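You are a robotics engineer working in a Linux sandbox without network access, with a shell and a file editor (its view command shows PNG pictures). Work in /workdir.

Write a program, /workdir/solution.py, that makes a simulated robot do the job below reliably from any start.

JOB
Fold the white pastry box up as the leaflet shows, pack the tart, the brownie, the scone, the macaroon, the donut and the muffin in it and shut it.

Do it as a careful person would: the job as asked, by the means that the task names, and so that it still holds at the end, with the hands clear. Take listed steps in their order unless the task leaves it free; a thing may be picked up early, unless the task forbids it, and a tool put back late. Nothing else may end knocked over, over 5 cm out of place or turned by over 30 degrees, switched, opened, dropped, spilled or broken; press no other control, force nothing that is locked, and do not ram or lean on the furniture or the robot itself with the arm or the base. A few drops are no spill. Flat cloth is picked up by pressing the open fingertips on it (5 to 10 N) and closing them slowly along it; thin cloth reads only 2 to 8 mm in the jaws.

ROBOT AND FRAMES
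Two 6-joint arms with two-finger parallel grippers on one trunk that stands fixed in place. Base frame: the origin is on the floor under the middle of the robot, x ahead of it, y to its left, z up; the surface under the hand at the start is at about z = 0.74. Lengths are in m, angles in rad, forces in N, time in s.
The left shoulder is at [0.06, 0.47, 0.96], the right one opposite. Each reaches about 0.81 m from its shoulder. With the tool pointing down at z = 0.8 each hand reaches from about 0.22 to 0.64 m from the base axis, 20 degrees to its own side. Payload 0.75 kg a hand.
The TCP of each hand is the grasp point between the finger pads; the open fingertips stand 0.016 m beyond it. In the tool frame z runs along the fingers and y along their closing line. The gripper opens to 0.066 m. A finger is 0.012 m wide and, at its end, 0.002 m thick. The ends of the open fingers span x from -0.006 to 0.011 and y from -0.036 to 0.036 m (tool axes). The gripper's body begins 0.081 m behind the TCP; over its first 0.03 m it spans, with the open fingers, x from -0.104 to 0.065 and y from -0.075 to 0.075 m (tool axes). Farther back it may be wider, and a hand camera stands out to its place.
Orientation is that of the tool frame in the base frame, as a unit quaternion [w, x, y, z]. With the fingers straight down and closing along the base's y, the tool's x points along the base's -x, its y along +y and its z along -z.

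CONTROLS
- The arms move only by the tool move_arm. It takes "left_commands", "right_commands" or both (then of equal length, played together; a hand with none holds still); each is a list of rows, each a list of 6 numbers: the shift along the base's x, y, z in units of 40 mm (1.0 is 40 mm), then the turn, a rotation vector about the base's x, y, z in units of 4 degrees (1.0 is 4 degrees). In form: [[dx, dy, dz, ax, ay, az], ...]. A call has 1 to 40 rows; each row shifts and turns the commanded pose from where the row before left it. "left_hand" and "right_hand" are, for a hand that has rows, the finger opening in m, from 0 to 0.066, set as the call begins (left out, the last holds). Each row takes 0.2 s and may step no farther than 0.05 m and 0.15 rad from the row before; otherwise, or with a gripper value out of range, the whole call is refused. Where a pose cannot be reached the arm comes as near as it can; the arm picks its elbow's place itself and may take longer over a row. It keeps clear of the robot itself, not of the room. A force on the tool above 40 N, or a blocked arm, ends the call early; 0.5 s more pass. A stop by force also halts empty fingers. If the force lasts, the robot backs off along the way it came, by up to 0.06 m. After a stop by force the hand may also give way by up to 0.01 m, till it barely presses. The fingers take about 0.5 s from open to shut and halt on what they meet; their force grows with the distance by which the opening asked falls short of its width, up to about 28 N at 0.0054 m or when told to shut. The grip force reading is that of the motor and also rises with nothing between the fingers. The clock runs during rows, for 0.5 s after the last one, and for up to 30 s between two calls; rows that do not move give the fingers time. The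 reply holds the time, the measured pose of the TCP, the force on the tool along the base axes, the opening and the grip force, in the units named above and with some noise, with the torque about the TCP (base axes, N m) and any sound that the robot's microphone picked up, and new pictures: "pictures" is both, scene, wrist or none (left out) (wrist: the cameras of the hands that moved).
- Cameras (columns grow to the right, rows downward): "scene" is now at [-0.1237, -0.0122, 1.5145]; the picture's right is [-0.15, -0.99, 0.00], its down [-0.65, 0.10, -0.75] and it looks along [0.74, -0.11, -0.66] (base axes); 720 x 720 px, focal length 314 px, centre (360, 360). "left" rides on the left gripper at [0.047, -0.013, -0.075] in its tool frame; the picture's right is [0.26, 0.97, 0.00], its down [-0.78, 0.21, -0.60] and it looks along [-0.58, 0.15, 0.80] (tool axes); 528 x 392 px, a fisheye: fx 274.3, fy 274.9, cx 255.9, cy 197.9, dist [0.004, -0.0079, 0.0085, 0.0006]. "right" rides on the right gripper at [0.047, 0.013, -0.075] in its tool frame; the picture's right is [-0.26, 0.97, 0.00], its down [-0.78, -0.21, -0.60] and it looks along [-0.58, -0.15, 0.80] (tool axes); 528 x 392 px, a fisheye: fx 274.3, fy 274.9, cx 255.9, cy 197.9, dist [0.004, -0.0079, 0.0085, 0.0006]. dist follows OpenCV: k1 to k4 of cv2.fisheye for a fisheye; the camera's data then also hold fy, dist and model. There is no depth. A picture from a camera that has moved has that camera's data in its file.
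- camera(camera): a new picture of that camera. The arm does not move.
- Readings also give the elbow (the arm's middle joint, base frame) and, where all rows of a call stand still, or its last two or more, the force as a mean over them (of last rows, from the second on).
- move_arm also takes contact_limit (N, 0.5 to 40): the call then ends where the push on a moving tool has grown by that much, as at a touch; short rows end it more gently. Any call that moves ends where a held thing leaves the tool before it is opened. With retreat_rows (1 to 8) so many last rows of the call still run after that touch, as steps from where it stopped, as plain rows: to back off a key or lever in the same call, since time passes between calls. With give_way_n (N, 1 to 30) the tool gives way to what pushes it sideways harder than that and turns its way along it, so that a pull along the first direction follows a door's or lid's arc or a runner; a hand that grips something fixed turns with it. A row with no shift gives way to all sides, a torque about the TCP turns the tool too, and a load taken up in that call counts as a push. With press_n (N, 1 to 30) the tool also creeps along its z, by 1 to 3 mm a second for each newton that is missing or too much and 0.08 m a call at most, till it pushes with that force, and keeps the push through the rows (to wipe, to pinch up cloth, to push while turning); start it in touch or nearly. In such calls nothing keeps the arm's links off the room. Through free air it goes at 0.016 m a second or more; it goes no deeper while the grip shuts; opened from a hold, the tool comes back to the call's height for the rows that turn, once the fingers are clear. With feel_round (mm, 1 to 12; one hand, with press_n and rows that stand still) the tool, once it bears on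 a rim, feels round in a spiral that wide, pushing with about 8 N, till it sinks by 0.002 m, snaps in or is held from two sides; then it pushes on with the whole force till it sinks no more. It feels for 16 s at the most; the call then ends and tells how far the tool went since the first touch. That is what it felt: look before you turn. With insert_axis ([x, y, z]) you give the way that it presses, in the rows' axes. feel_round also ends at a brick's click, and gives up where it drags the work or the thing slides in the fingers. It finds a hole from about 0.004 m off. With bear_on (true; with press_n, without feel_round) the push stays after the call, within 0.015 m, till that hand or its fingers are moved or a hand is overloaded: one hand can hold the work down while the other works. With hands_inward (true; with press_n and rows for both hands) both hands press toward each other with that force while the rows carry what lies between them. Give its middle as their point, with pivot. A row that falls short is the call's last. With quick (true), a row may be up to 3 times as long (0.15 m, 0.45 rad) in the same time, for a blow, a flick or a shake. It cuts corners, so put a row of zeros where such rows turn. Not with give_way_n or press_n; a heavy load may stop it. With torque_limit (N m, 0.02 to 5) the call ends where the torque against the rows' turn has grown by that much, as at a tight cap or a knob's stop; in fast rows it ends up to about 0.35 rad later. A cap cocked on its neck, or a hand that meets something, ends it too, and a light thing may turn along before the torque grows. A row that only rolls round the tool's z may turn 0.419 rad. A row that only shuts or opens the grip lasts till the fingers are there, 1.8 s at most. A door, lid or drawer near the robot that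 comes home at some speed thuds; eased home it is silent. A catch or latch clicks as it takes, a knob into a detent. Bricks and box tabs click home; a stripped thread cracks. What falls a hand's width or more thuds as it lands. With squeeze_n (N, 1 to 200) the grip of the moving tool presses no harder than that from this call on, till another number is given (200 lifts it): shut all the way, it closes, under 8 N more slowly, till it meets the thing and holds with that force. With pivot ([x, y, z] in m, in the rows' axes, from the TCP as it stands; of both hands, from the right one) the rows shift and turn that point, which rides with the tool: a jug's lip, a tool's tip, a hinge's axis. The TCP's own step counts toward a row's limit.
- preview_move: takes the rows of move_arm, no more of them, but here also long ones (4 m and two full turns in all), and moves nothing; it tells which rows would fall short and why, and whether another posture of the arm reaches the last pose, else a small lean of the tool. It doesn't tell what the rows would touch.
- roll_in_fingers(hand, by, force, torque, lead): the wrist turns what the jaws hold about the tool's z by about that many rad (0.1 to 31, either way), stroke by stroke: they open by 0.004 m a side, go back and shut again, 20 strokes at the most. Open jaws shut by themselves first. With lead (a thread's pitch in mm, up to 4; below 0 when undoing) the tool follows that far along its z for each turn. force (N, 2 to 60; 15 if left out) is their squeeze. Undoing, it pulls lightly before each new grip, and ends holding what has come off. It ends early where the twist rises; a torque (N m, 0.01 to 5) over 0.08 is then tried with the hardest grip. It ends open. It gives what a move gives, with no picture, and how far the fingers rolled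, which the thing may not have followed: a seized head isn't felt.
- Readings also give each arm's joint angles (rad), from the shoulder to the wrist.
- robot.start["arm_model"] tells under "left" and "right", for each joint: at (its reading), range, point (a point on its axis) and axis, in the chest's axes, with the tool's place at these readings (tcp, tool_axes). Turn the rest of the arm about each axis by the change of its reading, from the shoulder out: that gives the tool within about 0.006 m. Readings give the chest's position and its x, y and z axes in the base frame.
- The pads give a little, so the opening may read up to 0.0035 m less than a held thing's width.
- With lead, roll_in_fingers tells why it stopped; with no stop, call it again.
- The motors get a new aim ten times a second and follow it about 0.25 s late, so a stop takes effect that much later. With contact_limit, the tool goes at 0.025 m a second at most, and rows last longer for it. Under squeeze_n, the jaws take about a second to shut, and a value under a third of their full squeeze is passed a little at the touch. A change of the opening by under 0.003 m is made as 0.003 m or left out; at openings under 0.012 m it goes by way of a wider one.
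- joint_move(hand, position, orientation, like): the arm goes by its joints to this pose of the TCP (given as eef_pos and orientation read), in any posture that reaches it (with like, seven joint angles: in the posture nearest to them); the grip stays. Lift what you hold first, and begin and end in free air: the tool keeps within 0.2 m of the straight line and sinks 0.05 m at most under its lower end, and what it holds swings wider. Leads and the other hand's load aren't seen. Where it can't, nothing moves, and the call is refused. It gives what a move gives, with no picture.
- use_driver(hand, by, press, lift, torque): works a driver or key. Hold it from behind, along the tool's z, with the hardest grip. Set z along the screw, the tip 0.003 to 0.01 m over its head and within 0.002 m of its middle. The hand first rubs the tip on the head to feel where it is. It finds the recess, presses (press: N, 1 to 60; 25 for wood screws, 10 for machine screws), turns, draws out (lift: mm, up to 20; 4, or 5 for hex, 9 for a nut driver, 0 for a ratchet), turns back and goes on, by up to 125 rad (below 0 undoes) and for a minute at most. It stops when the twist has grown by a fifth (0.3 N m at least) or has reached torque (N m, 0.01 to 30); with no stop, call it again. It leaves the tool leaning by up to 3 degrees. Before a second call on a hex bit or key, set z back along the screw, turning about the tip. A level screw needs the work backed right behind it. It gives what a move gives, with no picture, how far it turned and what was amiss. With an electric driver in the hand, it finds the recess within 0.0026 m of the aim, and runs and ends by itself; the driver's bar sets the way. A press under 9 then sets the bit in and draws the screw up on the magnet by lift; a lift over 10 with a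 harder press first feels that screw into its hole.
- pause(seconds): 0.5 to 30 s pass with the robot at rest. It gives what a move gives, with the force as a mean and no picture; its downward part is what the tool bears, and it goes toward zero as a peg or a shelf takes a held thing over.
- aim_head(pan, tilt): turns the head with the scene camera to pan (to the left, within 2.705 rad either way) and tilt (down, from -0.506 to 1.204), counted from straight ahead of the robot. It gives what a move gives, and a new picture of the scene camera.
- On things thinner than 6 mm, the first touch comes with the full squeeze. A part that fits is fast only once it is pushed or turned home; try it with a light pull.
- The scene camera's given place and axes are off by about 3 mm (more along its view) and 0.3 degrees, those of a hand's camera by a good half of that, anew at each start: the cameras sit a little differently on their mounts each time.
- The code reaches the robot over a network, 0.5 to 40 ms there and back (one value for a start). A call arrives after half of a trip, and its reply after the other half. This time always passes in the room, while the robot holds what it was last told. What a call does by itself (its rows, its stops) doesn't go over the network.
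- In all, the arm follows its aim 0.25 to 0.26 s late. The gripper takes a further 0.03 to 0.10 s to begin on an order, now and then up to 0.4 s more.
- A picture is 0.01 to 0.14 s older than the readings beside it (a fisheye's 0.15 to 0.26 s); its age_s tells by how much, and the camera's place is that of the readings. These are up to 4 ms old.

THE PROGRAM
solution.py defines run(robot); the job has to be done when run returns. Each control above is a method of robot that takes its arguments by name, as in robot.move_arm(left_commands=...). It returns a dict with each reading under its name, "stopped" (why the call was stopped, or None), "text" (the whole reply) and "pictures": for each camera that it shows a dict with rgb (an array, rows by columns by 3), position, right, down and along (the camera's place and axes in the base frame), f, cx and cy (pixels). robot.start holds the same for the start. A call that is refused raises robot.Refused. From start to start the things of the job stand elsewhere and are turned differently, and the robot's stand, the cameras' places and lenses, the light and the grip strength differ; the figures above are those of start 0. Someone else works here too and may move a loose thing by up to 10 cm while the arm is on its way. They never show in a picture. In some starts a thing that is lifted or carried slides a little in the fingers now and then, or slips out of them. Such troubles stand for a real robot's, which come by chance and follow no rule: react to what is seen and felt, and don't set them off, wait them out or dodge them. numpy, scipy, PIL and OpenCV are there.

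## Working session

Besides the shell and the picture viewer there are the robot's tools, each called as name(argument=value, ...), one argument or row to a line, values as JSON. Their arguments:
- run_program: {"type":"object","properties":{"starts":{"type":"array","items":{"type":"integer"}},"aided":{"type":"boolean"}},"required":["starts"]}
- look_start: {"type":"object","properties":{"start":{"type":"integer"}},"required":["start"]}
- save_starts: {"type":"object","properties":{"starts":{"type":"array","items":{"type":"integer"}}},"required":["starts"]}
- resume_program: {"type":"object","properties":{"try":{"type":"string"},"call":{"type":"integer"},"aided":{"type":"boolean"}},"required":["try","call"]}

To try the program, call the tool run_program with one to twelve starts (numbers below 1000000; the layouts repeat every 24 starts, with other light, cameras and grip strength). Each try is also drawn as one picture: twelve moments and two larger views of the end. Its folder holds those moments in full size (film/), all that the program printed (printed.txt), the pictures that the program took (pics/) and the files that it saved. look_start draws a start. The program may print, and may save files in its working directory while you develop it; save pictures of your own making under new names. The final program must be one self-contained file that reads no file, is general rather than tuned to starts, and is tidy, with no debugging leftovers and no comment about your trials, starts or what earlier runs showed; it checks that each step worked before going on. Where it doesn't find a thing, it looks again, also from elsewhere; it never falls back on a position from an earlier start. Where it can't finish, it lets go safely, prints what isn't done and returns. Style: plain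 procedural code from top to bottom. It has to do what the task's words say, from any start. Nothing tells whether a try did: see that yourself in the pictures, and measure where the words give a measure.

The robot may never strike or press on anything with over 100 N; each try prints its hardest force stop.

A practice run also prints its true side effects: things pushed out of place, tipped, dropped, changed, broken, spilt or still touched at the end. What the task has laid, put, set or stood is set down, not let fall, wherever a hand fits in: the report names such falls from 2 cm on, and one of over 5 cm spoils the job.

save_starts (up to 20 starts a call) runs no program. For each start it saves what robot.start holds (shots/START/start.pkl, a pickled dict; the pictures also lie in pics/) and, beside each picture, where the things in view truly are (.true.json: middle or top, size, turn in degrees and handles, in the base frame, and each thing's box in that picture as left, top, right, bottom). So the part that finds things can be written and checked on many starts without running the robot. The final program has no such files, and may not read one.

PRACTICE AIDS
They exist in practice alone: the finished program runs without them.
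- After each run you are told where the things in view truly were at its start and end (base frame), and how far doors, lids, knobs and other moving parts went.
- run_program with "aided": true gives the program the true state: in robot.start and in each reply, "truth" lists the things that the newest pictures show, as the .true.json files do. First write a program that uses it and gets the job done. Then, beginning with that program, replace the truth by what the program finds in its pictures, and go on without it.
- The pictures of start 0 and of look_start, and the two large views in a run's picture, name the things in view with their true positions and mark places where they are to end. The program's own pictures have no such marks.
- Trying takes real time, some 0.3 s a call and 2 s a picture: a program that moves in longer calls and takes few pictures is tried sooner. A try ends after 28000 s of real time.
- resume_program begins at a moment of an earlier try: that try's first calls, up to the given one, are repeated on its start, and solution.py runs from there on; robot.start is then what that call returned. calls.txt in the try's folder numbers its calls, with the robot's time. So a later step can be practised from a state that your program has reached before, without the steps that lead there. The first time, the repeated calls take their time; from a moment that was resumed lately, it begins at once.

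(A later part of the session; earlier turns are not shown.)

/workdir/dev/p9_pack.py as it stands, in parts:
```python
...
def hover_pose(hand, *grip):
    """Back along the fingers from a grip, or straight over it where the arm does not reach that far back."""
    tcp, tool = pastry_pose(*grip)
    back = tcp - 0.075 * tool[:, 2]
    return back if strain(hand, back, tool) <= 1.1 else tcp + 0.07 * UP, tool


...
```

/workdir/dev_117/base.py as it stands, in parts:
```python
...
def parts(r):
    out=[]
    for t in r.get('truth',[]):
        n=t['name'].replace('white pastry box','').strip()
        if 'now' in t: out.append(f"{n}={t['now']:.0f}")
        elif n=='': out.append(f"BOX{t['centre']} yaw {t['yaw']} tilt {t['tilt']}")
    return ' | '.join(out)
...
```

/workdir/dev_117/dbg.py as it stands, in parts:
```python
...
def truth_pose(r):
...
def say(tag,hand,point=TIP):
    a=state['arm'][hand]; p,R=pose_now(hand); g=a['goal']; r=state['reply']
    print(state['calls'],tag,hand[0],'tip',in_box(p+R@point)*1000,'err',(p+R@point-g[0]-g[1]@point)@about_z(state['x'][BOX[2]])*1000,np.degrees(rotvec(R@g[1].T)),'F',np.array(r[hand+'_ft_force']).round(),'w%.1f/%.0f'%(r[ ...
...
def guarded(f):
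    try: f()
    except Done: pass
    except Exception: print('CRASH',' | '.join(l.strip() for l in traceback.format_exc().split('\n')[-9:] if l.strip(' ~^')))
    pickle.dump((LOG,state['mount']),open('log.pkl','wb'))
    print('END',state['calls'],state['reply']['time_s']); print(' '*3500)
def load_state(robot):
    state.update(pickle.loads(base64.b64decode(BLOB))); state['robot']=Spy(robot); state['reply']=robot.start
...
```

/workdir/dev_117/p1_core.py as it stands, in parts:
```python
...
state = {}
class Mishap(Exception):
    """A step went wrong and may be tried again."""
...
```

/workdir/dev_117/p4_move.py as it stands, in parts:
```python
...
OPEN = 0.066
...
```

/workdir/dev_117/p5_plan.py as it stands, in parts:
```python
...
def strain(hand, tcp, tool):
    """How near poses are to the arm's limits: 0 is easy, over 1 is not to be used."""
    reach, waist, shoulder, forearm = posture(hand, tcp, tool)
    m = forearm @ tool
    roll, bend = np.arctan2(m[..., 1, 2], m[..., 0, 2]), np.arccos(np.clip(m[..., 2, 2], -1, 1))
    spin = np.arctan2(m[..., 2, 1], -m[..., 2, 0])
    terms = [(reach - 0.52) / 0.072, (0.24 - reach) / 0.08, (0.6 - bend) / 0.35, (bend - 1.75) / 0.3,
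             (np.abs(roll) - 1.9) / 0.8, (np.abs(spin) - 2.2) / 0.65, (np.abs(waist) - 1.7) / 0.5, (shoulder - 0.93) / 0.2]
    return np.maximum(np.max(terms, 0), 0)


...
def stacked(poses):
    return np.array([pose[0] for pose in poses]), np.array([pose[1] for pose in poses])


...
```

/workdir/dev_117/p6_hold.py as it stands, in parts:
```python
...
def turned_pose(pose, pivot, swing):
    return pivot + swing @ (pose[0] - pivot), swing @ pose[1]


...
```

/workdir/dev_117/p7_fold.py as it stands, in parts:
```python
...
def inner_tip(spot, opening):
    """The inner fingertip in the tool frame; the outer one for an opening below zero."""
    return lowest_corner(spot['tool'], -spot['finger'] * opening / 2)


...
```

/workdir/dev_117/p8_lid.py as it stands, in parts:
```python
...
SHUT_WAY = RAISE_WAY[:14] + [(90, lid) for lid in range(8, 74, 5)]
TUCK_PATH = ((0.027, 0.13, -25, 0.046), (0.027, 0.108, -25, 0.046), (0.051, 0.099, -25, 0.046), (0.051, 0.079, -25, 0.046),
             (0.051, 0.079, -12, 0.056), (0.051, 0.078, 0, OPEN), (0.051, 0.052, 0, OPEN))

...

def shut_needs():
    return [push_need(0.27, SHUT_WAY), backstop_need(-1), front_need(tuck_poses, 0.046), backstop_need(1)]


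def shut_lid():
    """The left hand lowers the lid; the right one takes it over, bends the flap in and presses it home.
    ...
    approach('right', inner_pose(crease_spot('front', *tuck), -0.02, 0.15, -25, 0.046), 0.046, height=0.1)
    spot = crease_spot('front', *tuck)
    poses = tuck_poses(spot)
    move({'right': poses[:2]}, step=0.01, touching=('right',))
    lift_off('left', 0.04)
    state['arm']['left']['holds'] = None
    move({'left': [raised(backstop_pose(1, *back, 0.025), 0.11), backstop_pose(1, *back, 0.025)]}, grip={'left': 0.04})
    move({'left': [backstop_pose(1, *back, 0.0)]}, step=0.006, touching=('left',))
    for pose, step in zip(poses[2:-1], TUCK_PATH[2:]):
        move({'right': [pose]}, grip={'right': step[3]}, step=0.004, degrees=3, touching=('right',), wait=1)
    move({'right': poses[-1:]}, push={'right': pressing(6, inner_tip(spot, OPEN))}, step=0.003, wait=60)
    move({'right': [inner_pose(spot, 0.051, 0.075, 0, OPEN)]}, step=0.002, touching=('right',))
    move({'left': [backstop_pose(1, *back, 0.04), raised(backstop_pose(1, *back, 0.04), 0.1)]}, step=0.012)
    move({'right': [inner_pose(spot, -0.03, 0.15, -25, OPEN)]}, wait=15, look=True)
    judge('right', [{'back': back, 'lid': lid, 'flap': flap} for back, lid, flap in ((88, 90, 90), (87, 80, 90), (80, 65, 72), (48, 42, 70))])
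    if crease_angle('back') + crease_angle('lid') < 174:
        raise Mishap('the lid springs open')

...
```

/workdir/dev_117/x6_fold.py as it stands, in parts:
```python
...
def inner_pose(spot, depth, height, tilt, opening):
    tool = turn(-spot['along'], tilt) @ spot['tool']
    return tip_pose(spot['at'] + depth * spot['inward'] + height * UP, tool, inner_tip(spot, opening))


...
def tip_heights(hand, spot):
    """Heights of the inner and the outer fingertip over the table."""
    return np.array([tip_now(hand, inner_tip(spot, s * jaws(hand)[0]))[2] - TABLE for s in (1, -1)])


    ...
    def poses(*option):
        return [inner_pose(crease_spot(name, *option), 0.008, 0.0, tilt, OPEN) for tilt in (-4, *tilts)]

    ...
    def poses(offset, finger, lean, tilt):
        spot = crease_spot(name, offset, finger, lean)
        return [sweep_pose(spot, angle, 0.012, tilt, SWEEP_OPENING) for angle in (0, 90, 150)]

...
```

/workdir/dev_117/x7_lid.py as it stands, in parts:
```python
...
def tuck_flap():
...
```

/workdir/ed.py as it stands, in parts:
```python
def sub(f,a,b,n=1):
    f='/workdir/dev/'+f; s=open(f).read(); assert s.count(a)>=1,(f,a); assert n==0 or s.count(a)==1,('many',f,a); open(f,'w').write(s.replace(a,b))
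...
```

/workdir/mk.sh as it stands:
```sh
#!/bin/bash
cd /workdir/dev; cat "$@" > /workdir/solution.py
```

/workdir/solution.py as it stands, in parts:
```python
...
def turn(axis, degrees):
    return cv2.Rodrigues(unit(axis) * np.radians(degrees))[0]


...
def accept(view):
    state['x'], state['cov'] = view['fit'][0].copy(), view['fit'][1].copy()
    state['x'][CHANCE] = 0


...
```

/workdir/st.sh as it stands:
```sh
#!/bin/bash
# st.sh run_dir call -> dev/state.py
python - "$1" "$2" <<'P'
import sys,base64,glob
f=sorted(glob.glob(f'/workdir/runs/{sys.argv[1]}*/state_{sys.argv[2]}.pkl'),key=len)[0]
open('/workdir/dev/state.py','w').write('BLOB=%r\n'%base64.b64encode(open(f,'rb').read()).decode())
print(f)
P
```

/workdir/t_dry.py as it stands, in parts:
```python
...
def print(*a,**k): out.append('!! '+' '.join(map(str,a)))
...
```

```bash
cd /workdir && cat dev/e0.py; cat dev/dbg.py | cut -c1-260; ls dev
```

```text
import pickle, time, base64, traceback
np.set_printoptions(linewidth=200, precision=1, suppress=True)
LOG = []
TRUE_NAMES={'left side':'side-','right side':'side+','left front ear':'front ear-','right front ear':'front ear+','left back ear':'back ear-','right back ear':'back ear+','front wall':'front','wall top':'top','inner wall':'inner','back wall':'back','lid':'lid'
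SHORT={'side-':'s-','side+':'s+','front ear-':'fe-','front ear+':'fe+','back ear-':'be-','back ear+':'be+','front':'F','top':'T','inner':'I','back':'B','lid':'L','wing-':'w-','wing+':'w+','flap':'fl','floor':'P'}
MIDS={'floor':(0,0),'front':(0,-0.1305),'top':(0,-0.159),'inner':(0,-0.187),'back':(0,0.1305),'lid':(0,0.2575),'flap':(0,0.3805)}
for _s,_t in ((1,'+'),(-1,'-')): MIDS.update({'side'+_t:(_s*0.127,0),'front ear'+_t:(_s*0.127,-0.1315),'back ear'+_t:(_s*0.127,0.131),'wing'+_t:(_s*0.119,0.2575)})
PASTRY_NAMES=('tart','brownie','scone','macaroon','donut','muffin')
def true_angles(r):
    out={}
    for t in r.get('truth',[]):
        n=TRUE_NAMES.get(t['name'].replace('white pastry box','').strip())
        if n and 'now' in t: out[n]=t['now']
    return out
def parts(r):
    return ' '.join('%s%.0f'%(SHORT[n]+'=',a) for n,a in true_angles(r).items() if abs(a)>1.5)
def truth_pose(r):
    seen={}; A=state['x'][CREASES].copy(); b=None
    for t in r.get('truth',[]):
        k=t['name'].replace('white pastry box','').strip(); n='floor' if k=='' else TRUE_NAMES.get(k)
        if n: seen[n]=t['centre']
        if n=='floor': b=np.r_[t['centre'][:2],np.radians(t['yaw'])]
        if n and n!='floor': A[HINGES.index(n)]=np.radians(t['now'])
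    if b is None: return None,A
    def res(p):
        fr=panel_frames(p,A)
        return np.r_[np.concatenate([(fr[n][0]@[*MIDS[n],0]+fr[n][1]-c)[:2] for n,c in seen.items()]),(p[2]-b[2])*0.1]
    return least_squares(res,b,loss='soft_l1',f_scale=0.001).x,A
def status():
    r=state['reply']; b,A=truth_pose(r); x=state['x'][BOX]
    s='box(%.0f,%.0f,%.1f)'%(x[0]*1000,x[1]*1000,np.degrees(x[2]))
    if b is not None: s+=' err(%.1f,%.1f,%.1f)'%((x[0]-b[0])*1000,(x[1]-b[1])*1000,np.degrees(x[2]-b[2]))
    off=['%s:%.0f/%.0f'%(SHORT[n],crease_angle(n),a) for n,a in true_angles(r).items() if abs(crease_angle(n)-a)>6]
    return s+(' OFF '+' '.join(off) if off else '')
def true_pastries(r):
    return {t['name']:t for t in r.get('truth',[]) if t['name'] in PASTRY_NAMES}
class Spy:
    def __init__(s,robot): s.r=robot; s.start=robot.start; s.Refused=robot.Refused
    def __getattr__(s,name):
        f=getattr(s.r,name)
        def g(**k):
            state['calls']+=1
            r=f(**k)
            if r.get('pictures'):
                LOG.append((state['calls'],state.get('tag',''),dict(r,pictures={c:{a:b for a,b in p.items() if a!='rgb'} for c,p in r['pictures'].items()}),state['x'].copy(),state['cov'].copy()))
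            extra=[l for l in r['text'].split('\n') if l and not l.startswith(('left_','right_','chest','head','time','left joints','right joints','stops so far','taken'))]
            if extra: print('  !!',state['calls'],[e[:130] for e in extra])
            return r
        return g
def say(tag,hand,point=TIP):
    a=state['arm'][hand]; p,R=pose_now(hand); g=a['goal']; r=state['reply']
    print(state['calls'],tag,hand[0],'tip',in_box(p+R@point)*1000,'err',(p+R@point-g[0]-g[1]@point)@about_z(state['x'][BOX[2]])*1000,np.degrees(rotvec(R@g[1].T)),'F',np.array(r[hand+'_ft_force']).round(),'w%.1f/%.0f'%(r[hand+'_grip_width']*1000,r[hand+'_finger
def peek(tag=''):
    snapshot('scene'); print(state['calls'],'peek',tag,parts(state['reply']),status())
def save_state(key=None):
    s={k:v for k,v in state.items() if k not in('robot','reply','moved')}; s['key']=key
    pickle.dump(s,open('state_%d.pkl'%state['calls'],'wb'))
def traced(name,show):
    f=globals()[name]
    def g(*a,**k):
        r=f(*a,**k); text=show(r,*a,**k)
        if text: print('   ',state['calls'],name,text)
        return r
    globals()[name]=g
def share_of(view):
    return '%d/%d'%(view['met'].sum(),view['wanted'].sum())
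traced('look_over',lambda v,*a:share_of(v)+' '+status())
traced('look_close',lambda r,h:h+' '+status()+' s%.1f/%.1f'%(crease_angle('side+'),crease_angle('side-')))
traced('judge',lambda r,h,c:'%d %s %s %s'%(r,[int(s) for s in state['scores']],status(),parts(state['reply'])))
traced('hold',lambda r,h,*a:'%s %s'%(h,(np.array(state['touch'])-TABLE)*1000))
traced('settle',lambda r,*a,**k:str(np.array(r,float)))
traced('move_box',lambda r,t:'%s'%(t*[1000,1000,57.3]))
traced('carry_box',lambda r,h,o,c:'%s %s %s %s'%(h,o,c*[1000,1000,57.3],status()))
traced('easier_side',lambda r:r)
traced('pinch_up',lambda r,s,t,q:'sq%.1f touch %.1f/%.1f felt %.0f true %s'%(q,*(t*1000),r,' '.join('%.1f'%true_angles(state['reply']).get(n,-9) for n in SIDES)))
def nearest_true(p):
    T=state.get('true pastries',{}); T.update(true_pastries(state['reply'])); state['true pastries']=T
    if not T: return '(%.0f,%.0f)%.2f'%(p['at'][0]*1000,p['at'][1]*1000,p['score'])
    n=min(T,key=lambda n:np.linalg.norm(np.array(T[n]['centre'][:2])-p['at'][:2])); e=(p['at'][:2]-T[n]['centre'][:2])*1000
    return '%s(%.0f,%.0f)e(%.0f,%.0f)%.2f%s'%(n[:3],p['at'][0]*1000,p['at'][1]*1000,e[0],e[1],p['score'],'' if np.isnan(p['turn']) else 'sq')
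traced('find_pastries',lambda r:' '.join(nearest_true(p) for p in state['loose']))
traced('see_pastries',lambda r,*a,**k:' '.join(nearest_true(p) for p in r) or 'none')
traced('check_jaws',lambda r,h,*a:'%s %.1f/%.0f'%(h,jaws(h)[0]*1000,jaws(h)[1]))
_attempt=attempt
STOP_AT=None
class Done(Exception): pass
def attempt(what,step,*arguments):
    key=(what,arguments)
    if state.get('key'):
        if state['key']!=key: return state.get('first')
        state['key']=None
    if STOP_AT and what.startswith(STOP_AT): save_state(key); print('STOP',state['calls'],what); raise Done()
    state['tag']=what; save_state(key); t=time.process_time()
    print('== %d t=%.0f %s %s'%(state['calls'],state['reply']['time_s'],what,arguments))
    r=_attempt(what,step,*arguments)
    if r: state['first']=r
    peek('cpu %.0f'%(time.process_time()-t))
    return r
_run=run
_start_arms=start_arms
def start_arms(robot):
    _start_arms(robot); state['calls']=0
def guarded(f):
    try: f()
    except Done: pass
    except Exception: print('CRASH',' | '.join(l.strip() for l in traceback.format_exc().split('\n')[-9:] if l.strip(' ~^')))
    pickle.dump((LOG,state['mount']),open('log.pkl','wb'))
    print('END',state['calls'],state['reply']['time_s']); print(' '*3500)
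def load_state(robot):
    state.update(pickle.loads(base64.b64decode(BLOB))); state['robot']=Spy(robot); state['reply']=robot.start
def resumed(robot):
    load_state(robot)
    try: do_job(); print('The box is folded, packed and shut.')
    except GiveUp as step: print('Not done',step)
    let_go()
    for hand in HANDS: rest(hand)
def run(robot):
    guarded(lambda: resumed(robot) if robot.start['time_s']>0.01 else _run(Spy(robot)))
base.py
dbg.py
dbg_old.py
e0.py
e1.py
e10.py
e11.py
e12.py
e13.py
e14.py
e15.py
e16.py
e17.py
e18.py
e19.py
e2.py
e20.py
e21.py
e22.py
e23.py
e24.py
e25.py
e26.py
e27.py
e28.py
e3.py
e30.py
e31.py
e32.py
e33.py
e34.py
e35.py
e36.py
e37.py
e38.py
e39.py
e4.py
e40.py
e41.py
e42.py
e5.py
e6.py
e7.py
e8.py
e9.py
kin.py
p1_core.py
p2_model.py
p3_room.py
p4_move.py
p5_plan.py
p6_hold.py
p7_fold.py
p8_lid.py
p9_pack.py
state.py
x4_plan.py
x5_hold.py
x6_fold.py
x7_lid.py
```

```bash
cd /workdir && cat > dev/e43.py <<'E'

_move=move
def move(paths,*a,**k):
    _move(paths,*a,**k)
    if state.get('watch') and 'right' in paths:
        say('tuck','right',state['watch']); r=state['robot'].camera(camera='right'); r2=state['robot'].camera(camera='scene'); print('      ',parts(r),'|',parts(r2),truth_pose(r2)[0]*[1000,1000,57.3])
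_tuck_poses=tuck_poses
def tuck_poses(spot):
    if state['arm']['left']['holds']=='lid': state['watch']=tuple(inner_tip(spot,0.046))
    return _tuck_poses(spot)
def run(robot):
    def f():
        load_state(robot); shut_lid()
    guarded(f)
E
./st.sh 117_start1010 787 && ./mke.sh e43.py; sed -n '/== 3[0-9][0-9] .*front ear+/,/out of reach$/p' runs/117_start1023/printed.txt | cut -c1-260 | head -40; ./show.sh fold_ear ear_need ear_poses; grep -n "^EAR\|^SWEEP" dev/p7_fold.py
```

```text
/workdir/runs/117_start1010/state_787.pkl
== 309 t=629 folding in the ears ('front ear+',)
    315 look_over 290/301 box(328,178,22.4)
    315 find_pastries (577,-50)0.91 (352,-128)0.89 (499,-104)0.83 (475,-197)0.83 (622,-176)0.74 (430,-68)0.73
    317 look_over 285/294 box(328,178,22.4)
    317 look_close left box(329,181,22.6) s92.3/93.1
    319 check_jaws left 0.8/33
    323 look_over 229/237 box(331,184,42.0)
    323 carry_box left ('side+', 0.0, 1, 0) [ 1.9  1.7 20.6] box(331,184,42.0)
    323 move_box [330. 180.  43.]
    323 settle [ 1. 15.]
    330 hold right [2.5 2. ]
    332 look_over 202/210 box(331,185,42.1)
    332 look_close left box(334,184,42.6) s92.3/93.1
    334 check_jaws left 0.9/33
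  !! 335 ['left hand out of reach, approached as far as the arm can: row 2 (row 2: joint 6 at its end (1 is at the shoulder); short by 0.001 ']
    346 look_over 210/229 box(331,185,42.4)
    346 look_close left box(334,185,41.6) s90.0/91.6
    347 judge 0 [251, 183, 195, 202, 205] box(334,185,41.5) 
folding in the ears: a pose was out of reach
def fold_ear(name):
    """Take an ear by its faces and turn it in, well past the square."""
    option = hold_for(ear_need(name), FRONT_HOLDS)
    start = np.clip(crease_angle(name), -30, 90)
    approach('left', ear_pose(name, *option, start, 0.07), 0.055)
    try:
        grasp_card('left', ear_pose(name, *option, start), 'the ear')
        move({'left': [ear_pose(name, *option, angle) for angle in np.arange(152, start, -8)[::-1]]}, degrees=8.2, touching=('left',), wait=2)
        check_jaws('left', 'the ear')
    except Mishap:
        let_go()
        approach('left', ear_pose(name, *option, 30, 0.1), OPEN)
        judge('left', [{name: angle} for angle in (-41, -10, 20, 50, 78)])
        raise
    move({'left': [ear_pose(name, *option, angle, slant=(angle - 112) / 8) for angle in range(144, 79, -8)]}, degrees=8.2, touching=('left',))
    set_jaws('left', 0.025)
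    move({'left': [ear_pose(name, *option, 80, 0.075, 0)]})
    set_creases({name: 78})

def ear_need(name):
    return need('left', product((0, 1), range(-20, 21, 5)), lambda *option: [ear_pose(name, *option, angle) for angle in range(-30, 151, 30)],
                lambda flip, lean: (lean / 30) ** 2, 0.02)

63:SWEEP_OPENING = 0.03
200:EARS = ('back ear-', 'front ear-', 'front ear+', 'back ear+')
201:EAR_PINCH = ((0.034, 0.044), (0.0, 0.046), (-0.014, 0.04), (-0.024, 0.03), (-0.03, 0.018), (-0.034, 0.003))Traceback (most recent call last):
  File "<stdin>", line 4, in <module>
ValueError: substring not found
```

resume_program(
  try="117_start1010",
  call=787,
  aided=true,
)

```text
start 1010: the program ran to its end; ended at 1705 s after 38 calls; force stops 1, the hardest at 45 N; side effects: tart box lid is still touched; picture: runs/118_start1010/film.png
truly, at the start (base frame, m): white pastry box middle [0.336, 0.24, 0.741], turned 37.0 degrees; tart middle [0.441, -0.132, 0.751], turned -94.0 degrees; white pastry box inside top [0.335, 0.241, 0.742], turned 37.0 degrees; brownie middle [0.544, -0.086, 0.751], turned -77.0 degrees; scone middle [0.387, -0.049, 0.753], turned 138.0 degrees; macaroon middle [0.527, -0.202, 0.754], turned 169.0 degrees; donut middle [0.477, 0.006, 0.75], turned 126.0 degrees; muffin middle [0.611, 0.139, 0.755], turned -132.0 degrees; white pastry box front wall middle [0.415, 0.136, 0.741], turned to -0.0 degrees (shut 90.0, open 0.0); white pastry box wall top middle [0.433, 0.113, 0.741], turned to -0.0 degrees (shut 90.0, open 0.0); white pastry box inner wall middle [0.45, 0.091, 0.741], turned to -0.0 degrees (shut 90.0, open 0.0); white pastry box left front ear middle [0.315, 0.058, 0.741], turned to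 -0.0 degrees (shut 90.0, open 0.0); white pastry box left side middle [0.235, 0.163, 0.741], turned to 0.0 degrees (shut 90.0, open 0.0); white pastry box right front ear middle [0.517, 0.212, 0.741], turned to -0.0 degrees (shut 90.0, open 0.0); white pastry box right side middle [0.437, 0.317, 0.741], turned to 0.0 degrees (shut 90.0, open 0.0); white pastry box back wall middle [0.257, 0.344, 0.741], turned to -0.0 degrees (shut 90.0, open 0.0)
truly, at the end (base frame, m): white pastry box middle [0.44, -0.039, 0.741], turned 14.0 degrees; tart middle [0.379, 0.024, 0.753], turned 39.0 degrees; white pastry box inside top [0.439, -0.038, 0.742], turned 14.0 degrees; brownie middle [0.465, 0.04, 0.753], turned -8.0 degrees; scone middle [0.41, -0.103, 0.755], turned -159.0 degrees; macaroon middle [0.395, -0.038, 0.756], turned -107.0 degrees; donut middle [0.491, -0.083, 0.752], turned 180.0 degrees; muffin middle [0.476, -0.026, 0.757], turned -77.0 degrees; white pastry box back wall middle [0.415, 0.064, 0.767], turned to 86.9 degrees (shut 90.0, open 0.0); white pastry box lid flap middle [0.462, -0.131, 0.815], turned to 90.1 degrees (shut 90.0, open 0.0); white pastry box wall top middle [0.464, -0.139, 0.793], turned to 93.8 degrees (shut 90.0, open 0.0); white pastry box inner wall middle [0.463, -0.136, 0.767], turned to 85.4 degrees (shut 90.0, open 0.0); white pastry box right back ear middle [0.487, 0.078, 0.767], turned to 89.4 degrees (shut 90.0, open 0.0); white pastry box left back ear middle [0.344, 0.043, 0.767], turned to 89.4 degrees (shut 90.0, open 0.0); white pastry box front wall middle [0.464, -0.141, 0.767], turned to 89.5 degrees (shut 90.0, open 0.0); white pastry box lid middle [0.438, -0.031, 0.815], turned to 80.7 degrees (shut 90.0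, open 0.0)
truly, parts that move: white pastry box front wall turns from 90 (shut) to 0 (open) degrees: -0 at the start, -3.7 to 90.6 on the way, 89.5 at the end; white pastry box wall top turns from 90 (shut) to 0 (open) degrees: -0 at the start, -0.5 to 93.8 on the way, 93.8 at the end; white pastry box inner wall turns from 90 (shut) to 0 (open) degrees: -0 at the start, -0.4 to 106.9 on the way, 85.4 at the end; white pastry box left front ear turns from 90 (shut) to 0 (open) degrees: -0 at the start, -76.1 to 151.9 on the way, 89.6 at the end; white pastry box left side turns from 90 (shut) to 0 (open) degrees: 0 at the start, 0 to 166.4 on the way, 89.4 at the end; white pastry box right front ear turns from 90 (shut) to 0 (open) degrees: -0 at the start, -69.2 to 152.9 on the way, 89.6 at the end; white pastry box right side turns from 90 (shut) to 0 (open) degrees: 0 at the start, 0 to 165.2 on the way, 89.1 at the end; white pastry box back wall turns from 90 (shut) to 0 (open) degrees: -0 at the start, -1.3 to 90.5 on the way, 86.9 at the end
```

```bash
cd /workdir; tail -42 runs/118_start1010/printed.txt | cut -c1-230; ls runs/118_start1010/pics | grep png | tr '\n' ' '
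```

```text
    788 look_over 127/129 box(354,39,-12.5) err(-0.2,2.1,-0.2) OFF T:88/81
    790 look_over 76/79 box(354,39,-12.7) err(-0.6,2.6,-0.4) OFF T:88/81 I:92/98
    790 look_close right box(352,38,-12.2) err(-2.2,1.8,0.1) OFF T:88/81 I:92/98 s90.0/90.0
    792 check_jaws right 5.5/26
    796 look_over 146/153 box(438,-39,13.7) err(-2.0,1.4,-0.0) OFF T:88/80 I:92/99
    796 carry_box right ('front', 0.0, -1, 0) [ 88.7 -78.6  25.5] box(438,-39,13.7) err(-2.0,1.4,-0.0) OFF T:88/80 I:92/99
    796 move_box [442.5 -40.   13. ]
    796 settle [-105.     0.3]
    798 look_over 183/189 box(438,-40,13.7) err(-1.4,0.9,-0.1) OFF T:88/80 I:92/99
    798 look_close right box(438,-40,13.7) err(-1.4,0.9,-0.1) OFF T:88/80 I:92/99 s90.0/90.0
    805 look_over 158/166 box(436,-37,13.2) err(-3.7,3.2,-0.1) OFF T:88/80 I:92/99
    805 look_close right box(439,-39,13.6) err(-0.8,1.2,0.2) OFF T:88/80 I:92/99 s90.0/90.0
806 tuck r tip [-11.8 -76.6 108.3] err [0.2 0.9 0.3] [ 0.3 -0.2 -0.2] F [3. 2. 4.] w45.6/0 
       fl=67 L=73 T=80 I=99 F=90 w-=100 fe-=90 w+=98 | fl=67 L=73 T=80 I=99 F=90 w-=100 fe-=90 w+=98 [439.6 -40.6  13.4]
813 tuck r tip [-11.2 -54.9  97.7] err [ 0.8 -1.4 -1.3] [-0.  -0.1 -0.2] F [-8. -8.  2.] w45.8/0 
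       fl=91 B=90 T=80 be-=90 I=99 F=90 be+=92 L=75 | fl=91 B=90 T=80 be-=90 I=99 F=90 be+=92 L=75 [438.7 -38.9  13.7]
816 tuck r tip [-10.1 -52.2  89.3] err [ 1.9  1.3 10.3] [ 0.9 -0.5  0.1] F [ 1. -4. 15.] w46.6/3 
       fl=93 B=88 T=80 I=99 F=90 be-=90 be+=92 L=79 | fl=93 B=88 T=80 I=99 F=90 be-=90 be+=92 L=79 [438.9 -39.2  13.7]
819 tuck r tip [ -9.8 -53.2  87.3] err [2.2 5.2 9.4] [ 1.3 -0.8 -0.3] F [-8. -7.  6.] w56.1/2 
       B=88 fl=92 T=80 I=99 F=90 be-=90 be+=92 L=79 | B=88 fl=92 T=80 I=99 F=90 be-=90 be+=92 L=79 [438.9 -39.2  13.6]
822 tuck r tip [ -9.9 -57.4  88. ] err [ 2.1  6.1 10. ] [ 1.6 -0.6 -0.2] F [-7. -6.  7.] w65.9/0 
       B=90 fl=94 T=80 be-=90 I=99 F=90 be+=92 L=77 | B=90 fl=94 T=80 be-=90 I=99 F=90 be+=92 L=77 [439.2 -39.3  13.5]
  !! 825 ['stopped in row 10 (right hand): the force on the tool passed its limit at 45 N (the readings are from after the stop); the command']
CRASH _move(paths,*a,**k) | File "solution.py", line 900, in move | take_stop(paths) | File "solution.py", line 930, in take_stop | raise Mishap(why) | <run_path>.Mishap: stopped in row 10 (right hand): the force on the tool passe
END 825 1704.8
                                                                                                                                                                                                                                      
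849_scene.png 850_scene.png 851_right.png 852_scene.png 858_scene.png 859_right.png 860_scene.png 866_right.png 867_scene.png 869_right.png 870_scene.png 876_right.png 877_scene.png 879_right.png 880_scene.png 882_right.png 883_scene.png 885_right.png 886_scene.png 
```

```bash
cd /workdir && python - <<'E'
import cv2,numpy as np
d='runs/118_start1010/pics/'
ims=[]
for n,c in (('869_right',0),('876_right',0),('879_right',0),('870_scene',1),('877_scene',1),('880_scene',1)):
    im=cv2.imread(d+n+'.png')
    im=cv2.resize(im[420:560,330:520],(528,392),interpolation=cv2.INTER_CUBIC) if c else im
    cv2.putText(im,n,(5,20),0,0.6,(0,0,255),2); ims.append(im)
cv2.imwrite('pics/m.png',np.vstack([np.hstack(ims[i:i+3]) for i in (0,3)]))
E
sed -n '1,60p' dev/p2_model.py | cut -c1-170; ./show.sh lowest_corner tip_pose pressing; grep -n "^TIP" dev/*.py | head -2
```

```text
# ---------------------------------------------------------------- the box
# Box frame: origin in the middle of the floor, +y toward the lid, z up from the table.
# A panel: parent, a point on its crease, the way it reaches from there, its outline when flat.
# The floor's own angle is the pitch of the box about its front edge.

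SIDE_X, EAR_Y, END_Y, WALL = 0.101, 0.102, 0.1045, 0.052
LID_X, LID_START, LID_END = 0.0975, 0.1565, 0.3585


def rectangle(half_width, y0, y1):
    return [(-half_width, y0), (half_width, y0), (half_width, y1), (-half_width, y1)]


def build_panels():
    panels = {
        'floor': ('table', (0, -END_Y), (0, 1), rectangle(SIDE_X, -END_Y, END_Y)),
        'front': ('floor', (0, -END_Y), (0, -1), rectangle(0.1015, -END_Y, -0.1565)),
        'top': ('front', (0, -0.1565), (0, -1), rectangle(0.0995, -0.1565, -0.1612)),
        'inner': ('top', (0, -0.1612), (0, -1), rectangle(0.099, -0.1612, -0.2105)),
        'back': ('floor', (0, END_Y), (0, 1), rectangle(0.1015, END_Y, LID_START)),
        'lid': ('back', (0, LID_START), (0, 1), rectangle(LID_X, LID_START, LID_END)),
        'flap': ('lid', (0, LID_END), (0, 1), [(-0.095, LID_END), (0.095, LID_END), (0.081, 0.4025), (-0.081, 0.4025)]),
    }
    for s, tag in ((-1, '-'), (1, '+')):
        shapes = {
            'side': ('floor', (SIDE_X, 0), (1, 0), [(SIDE_X, -EAR_Y), (0.153, -EAR_Y), (0.153, EAR_Y), (SIDE_X, EAR_Y)]),
            'front ear': ('side' + tag, (0.127, -EAR_Y), (0, -1),
                          [(0.103, -EAR_Y), (0.153, -EAR_Y), (0.153, -0.14), (0.142, -0.16), (0.103, -0.16)]),
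            'back ear': ('side' + tag, (0.127, EAR_Y), (0, 1),
                         [(0.103, EAR_Y), (0.153, EAR_Y), (0.153, 0.138), (0.142, 0.1585), (0.103, 0.1585)]),
            'wing': ('lid', (LID_X, 0.258), (1, 0),
                     [(LID_X, 0.162), (LID_X, 0.353), (0.1405, 0.337), (0.1405, 0.21), (0.125, 0.182), (0.11, 0.167)]),
        }
        for name, (parent, crease, reach, outline) in shapes.items():
            panels[name + tag] = (parent, (s * crease[0], crease[1]), (s * reach[0], reach[1]),
                                  [(s * x, y) for x, y in outline])
    return panels


PANELS = build_panels()
HINGES = [name for name in PANELS if name != 'floor'] + ['floor']


def inside_outline(outline, points):
    """Whether flat points lie in a convex outline."""
    a = np.array(outline)
    edge = np.roll(a, -1, 0) - a
    rel = points[..., None, :] - a
    cross = edge[:, 0] * rel[..., 1] - edge[:, 1] * rel[..., 0]
    return (cross >= 0).all(-1) | (cross <= 0).all(-1)


def build_marks(spacing=0.006):
    """Points along the panels' outlines: panel, place, direction, outward normal, and the panel
    that lies beyond the point on the flat blank, if there is one."""
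    marks = []
    for name, (parent, crease, reach, outline) in PANELS.items():
        corners = np.array(outline)
        for a, b in zip(corners, np.roll(corners, -1, 0)):
            length = np.linalg.norm(b - a)
def lowest_corner(tool, y):
    """The corner of a fingertip that meets a level surface first."""
    slope = np.clip(-tool[2, 0] / 0.05, -1, 1)
    return np.array([0.004 + 0.005 * slope, y, 0.016])

def tip_pose(place, tool, point=TIP):
    """The pose that puts a point of the tool at a place."""
    return np.asarray(place) - tool @ point, tool

def pressing(force, point=TIP, way=-UP):
    """A push of so many newtons along a direction, given at a point of the tool."""
    return np.r_[force * np.asarray(way, float), point]

dev/p4_move.py:9:TIP = np.array([0.004, 0.0, 0.016])
```

View /workdir/pics/m.png

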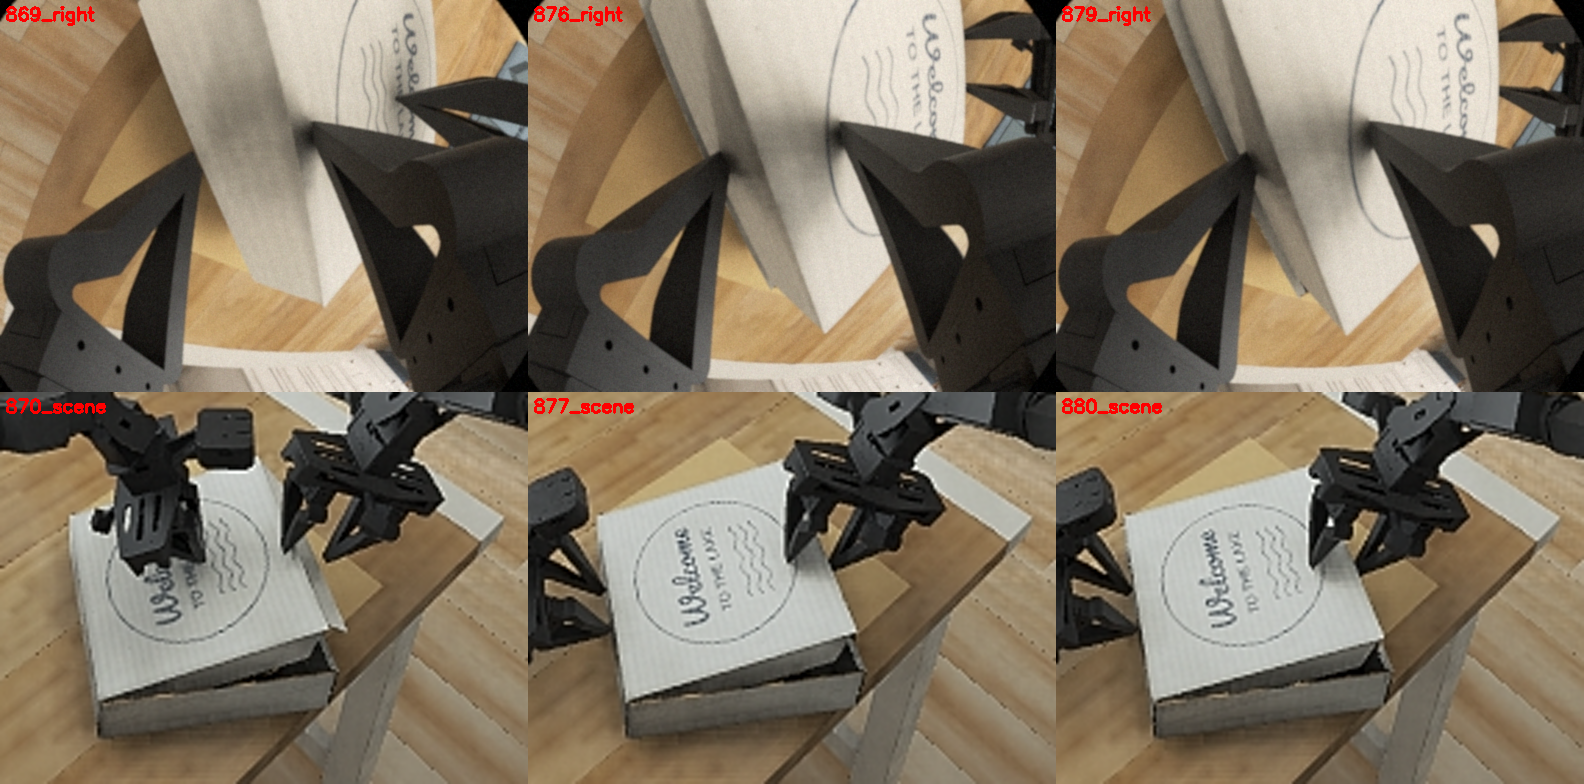

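```bash
cd /workdir && grep -n "strain(" dev/p*.py | cut -c1-170; grep -n -B1 -A1 "state\['scores'\]\|state\['touch'\]" dev/p6_hold.py; ./show.sh tip_heights; python - <<'E'
from ed import *
sub('p5_plan.py','''    """How near poses are to the arm's limits: 0 is easy, over 1 is not to be used."""''','''    """How near the poses of a way are to the arm's limits: 0 is easy, over 1 is not to be used."""''')
sub('p5_plan.py',"spin = np.arctan2(m[..., 2, 1], -m[..., 2, 0])","spin = np.unwrap(np.arctan2(m[..., 2, 1], -m[..., 2, 0]))")
sub('p9_pack.py',"strain(hand, back, tool) <= 1.1","strain(hand, *stacked([(back, tool)]))[0] <= 1.1")
sub('p8_lid.py','''TUCK_PATH = ((0.027, 0.13, -25, 0.046), (0.027, 0.108, -25, 0.046), (0.051, 0.099, -25, 0.046), (0.051, 0.079, -25, 0.046),
             (0.051, 0.079, -12, 0.056), (0.051, 0.078, 0, OPEN), (0.051, 0.052, 0, OPEN))''','''TUCK_PATH = ((0.027, 0.13, -25, 0.046), (0.027, 0.108, -25, 0.046), (0.056, 0.098, -25, 0.046), (0.056, 0.078, -25, 0.046),
             (0.053, 0.078, -12, 0.056), (0.051, 0.077, 0, OPEN), (0.051, 0.052, 0, OPEN))''')
sub('p8_lid.py','''    for pose, step in zip(poses[2:-1], TUCK_PATH[2:]):
''','''    tuck_flap(spot)
    for pose, step in zip(poses[4:-1], TUCK_PATH[4:]):
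''')
sub('p8_lid.py','''def shut_needs():''','''def tuck_flap(spot):
    """One fingertip lowers the lid while the other bends the flap in; farther in if its edge lands on the front wall."""
    for more in (0.0, 0.005, 0.01):
        for depth, height, tilt, opening in TUCK_PATH[2:4]:
            move({'right': [inner_pose(spot, depth + more, height, tilt, opening)]}, step=0.004, degrees=3, touching=('right',), wait=1)
        if tip_heights('right', spot)[0] < height + 0.006:
            return
    raise Mishap('the flap does not get past the front wall')


def shut_needs():''')
E
cat e 2>/dev/null
```

```text
dev/p5_plan.py:16:def strain(hand, tcp, tool):
dev/p5_plan.py:148:    terms = [strain(wanted['hand'], tcp, tool), (0.025 - gap_to_room(balls)) / 0.02, overhang,
dev/p6_hold.py:305:            trouble = np.maximum(strain(wanted['hand'], *need_poses(wanted, paths[k, -1])).max(1), wanted['crowding'])
dev/p9_pack.py:142:    return back if strain(hand, back, tool) <= 1.1 else tcp + 0.07 * UP, tool
dev/p9_pack.py:183:            on_the_way = strain(hand, *stacked(carry_poses(hand, start, end, GRIP_HEIGHT))).max()
68-        scores.append(sum(weights @ (2 * view['met'] - view['wanted']) for view in (above, close)))
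69:    state['scores'] = scores
70-    accept(fits[np.argmax(scores)])
--
131-        touch.append(tip_now(hand, corner)[2])
132:    state['touch'] = touch
133-    pose = turned_pose(pose, middle, turn(axis, np.clip(np.degrees((touch[1] - touch[0]) / OPEN), -3, 3)))
def tip_heights(hand, spot):
    """Heights of the inner and the outer fingertip over the table."""
    return np.array([tip_now(hand, inner_tip(spot, s * jaws(hand)[0]))[2] - TABLE for s in (1, -1)])
```

```bash
cd /workdir && python - <<'E'
from ed import *
sub('p6_hold.py',"    state['scores'] = scores\n","")
sub('p6_hold.py',"    state['touch'] = touch\n","")
E
cat > mke.sh <<'E'
#!/bin/bash
./mk.sh $(cd dev; ls p[0-9]_*.py) dbg.py state.py "$@"
sed -i "s/^    accept(fits\[np.argmax(scores)\])/    state['scores'] = scores\n&/; s/^    pose = turned_pose(pose, middle, turn(axis, np.clip(np.degrees((touch/    state['touch'] = touch\n&/" /workdir/solution.py
E
./mke.sh e0.py; grep -c "state\['scores'\] = scores\|state\['touch'\] = touch" solution.py; (OMP_NUM_THREADS=1 timeout 300 python t_dry.py 23 0 > o1.txt 2>&1 & OMP_NUM_THREADS=1 timeout 300 python t_dry.py 15 5 > o2.txt 2>&1; wait); cat o1.txt o2.txt
```

```text
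2
23 (177s) <a side: scL(37,-7) doL(30,-2) <other side: maR(45,-18) muR(53,-25) scR(53,-16) brR(61,-12) doR(58,-18) [404,123,28] 153s <fold_ear front ear+: [330,77,49] <squeeze_ear back ear-: [394,67,18] <front: [366,56,11] <lid: scR(57,-1) [429,-41,13] <packing: [356,35,3] scR maR brR doR muR taR DONE
   
0 (39s) <other side: [390,258,-2] <fold_side side+: !! folding up the other side wall: the side wall stays on the table [343,259,1] <fold_ear back ear-: [446,205,-11] <fold_ear front ear+: [381,276,-12] <front: [344,116,-2] <lid: [418,82,2] <packing: [341,39,-3] scR muR maR doR brR taR DONE
   
15 (92s) <a side: maL(41,-4) [304,206,38] <fold_side side+: [302,195,40] <other side: maR(48,-20) doR(55,-26) [404,135,27] 67s <fold_side side-: [419,137,33] <fold_ear front ear-: [380,120,24] <fold_ear front ear+: [332,98,48] <squeeze_ear back ear-: [396,121,22] <front: [354,139,22] <lid: taR(55,-18) scR(63,-12) [419,-15,9] <packing: [394,6,8] brR maR taR scR muR doR DONE
   STRAIN carry_pastry/carry_pastry 140
5 (35s) <a side: [467,181,-3] <other side: [394,265,-2] <front: [354,122,13] <lid: [391,41,-7] <packing: [339,39,-7] scR maR muR taR doR brR DONE
   
```

```bash
cd /workdir && ./mk.sh $(cd dev; ls p[0-9]_*.py) && python -m pyflakes solution.py 2>&1 | head; python -c "
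import ast;ast.parse(open('solution.py').read())"; wc -l solution.py; cp -r dev dev_119; (OMP_NUM_THREADS=1 nohup nice -n 19 python t_dry.py 2 2:1 2:2 8 8:2 23:1 23:2 15:1 15:3 2:3 8:3 23:3 > o1.txt 2>&1 &)
```

```text
python3.13: No module named pyflakes
2729 solution.py
```

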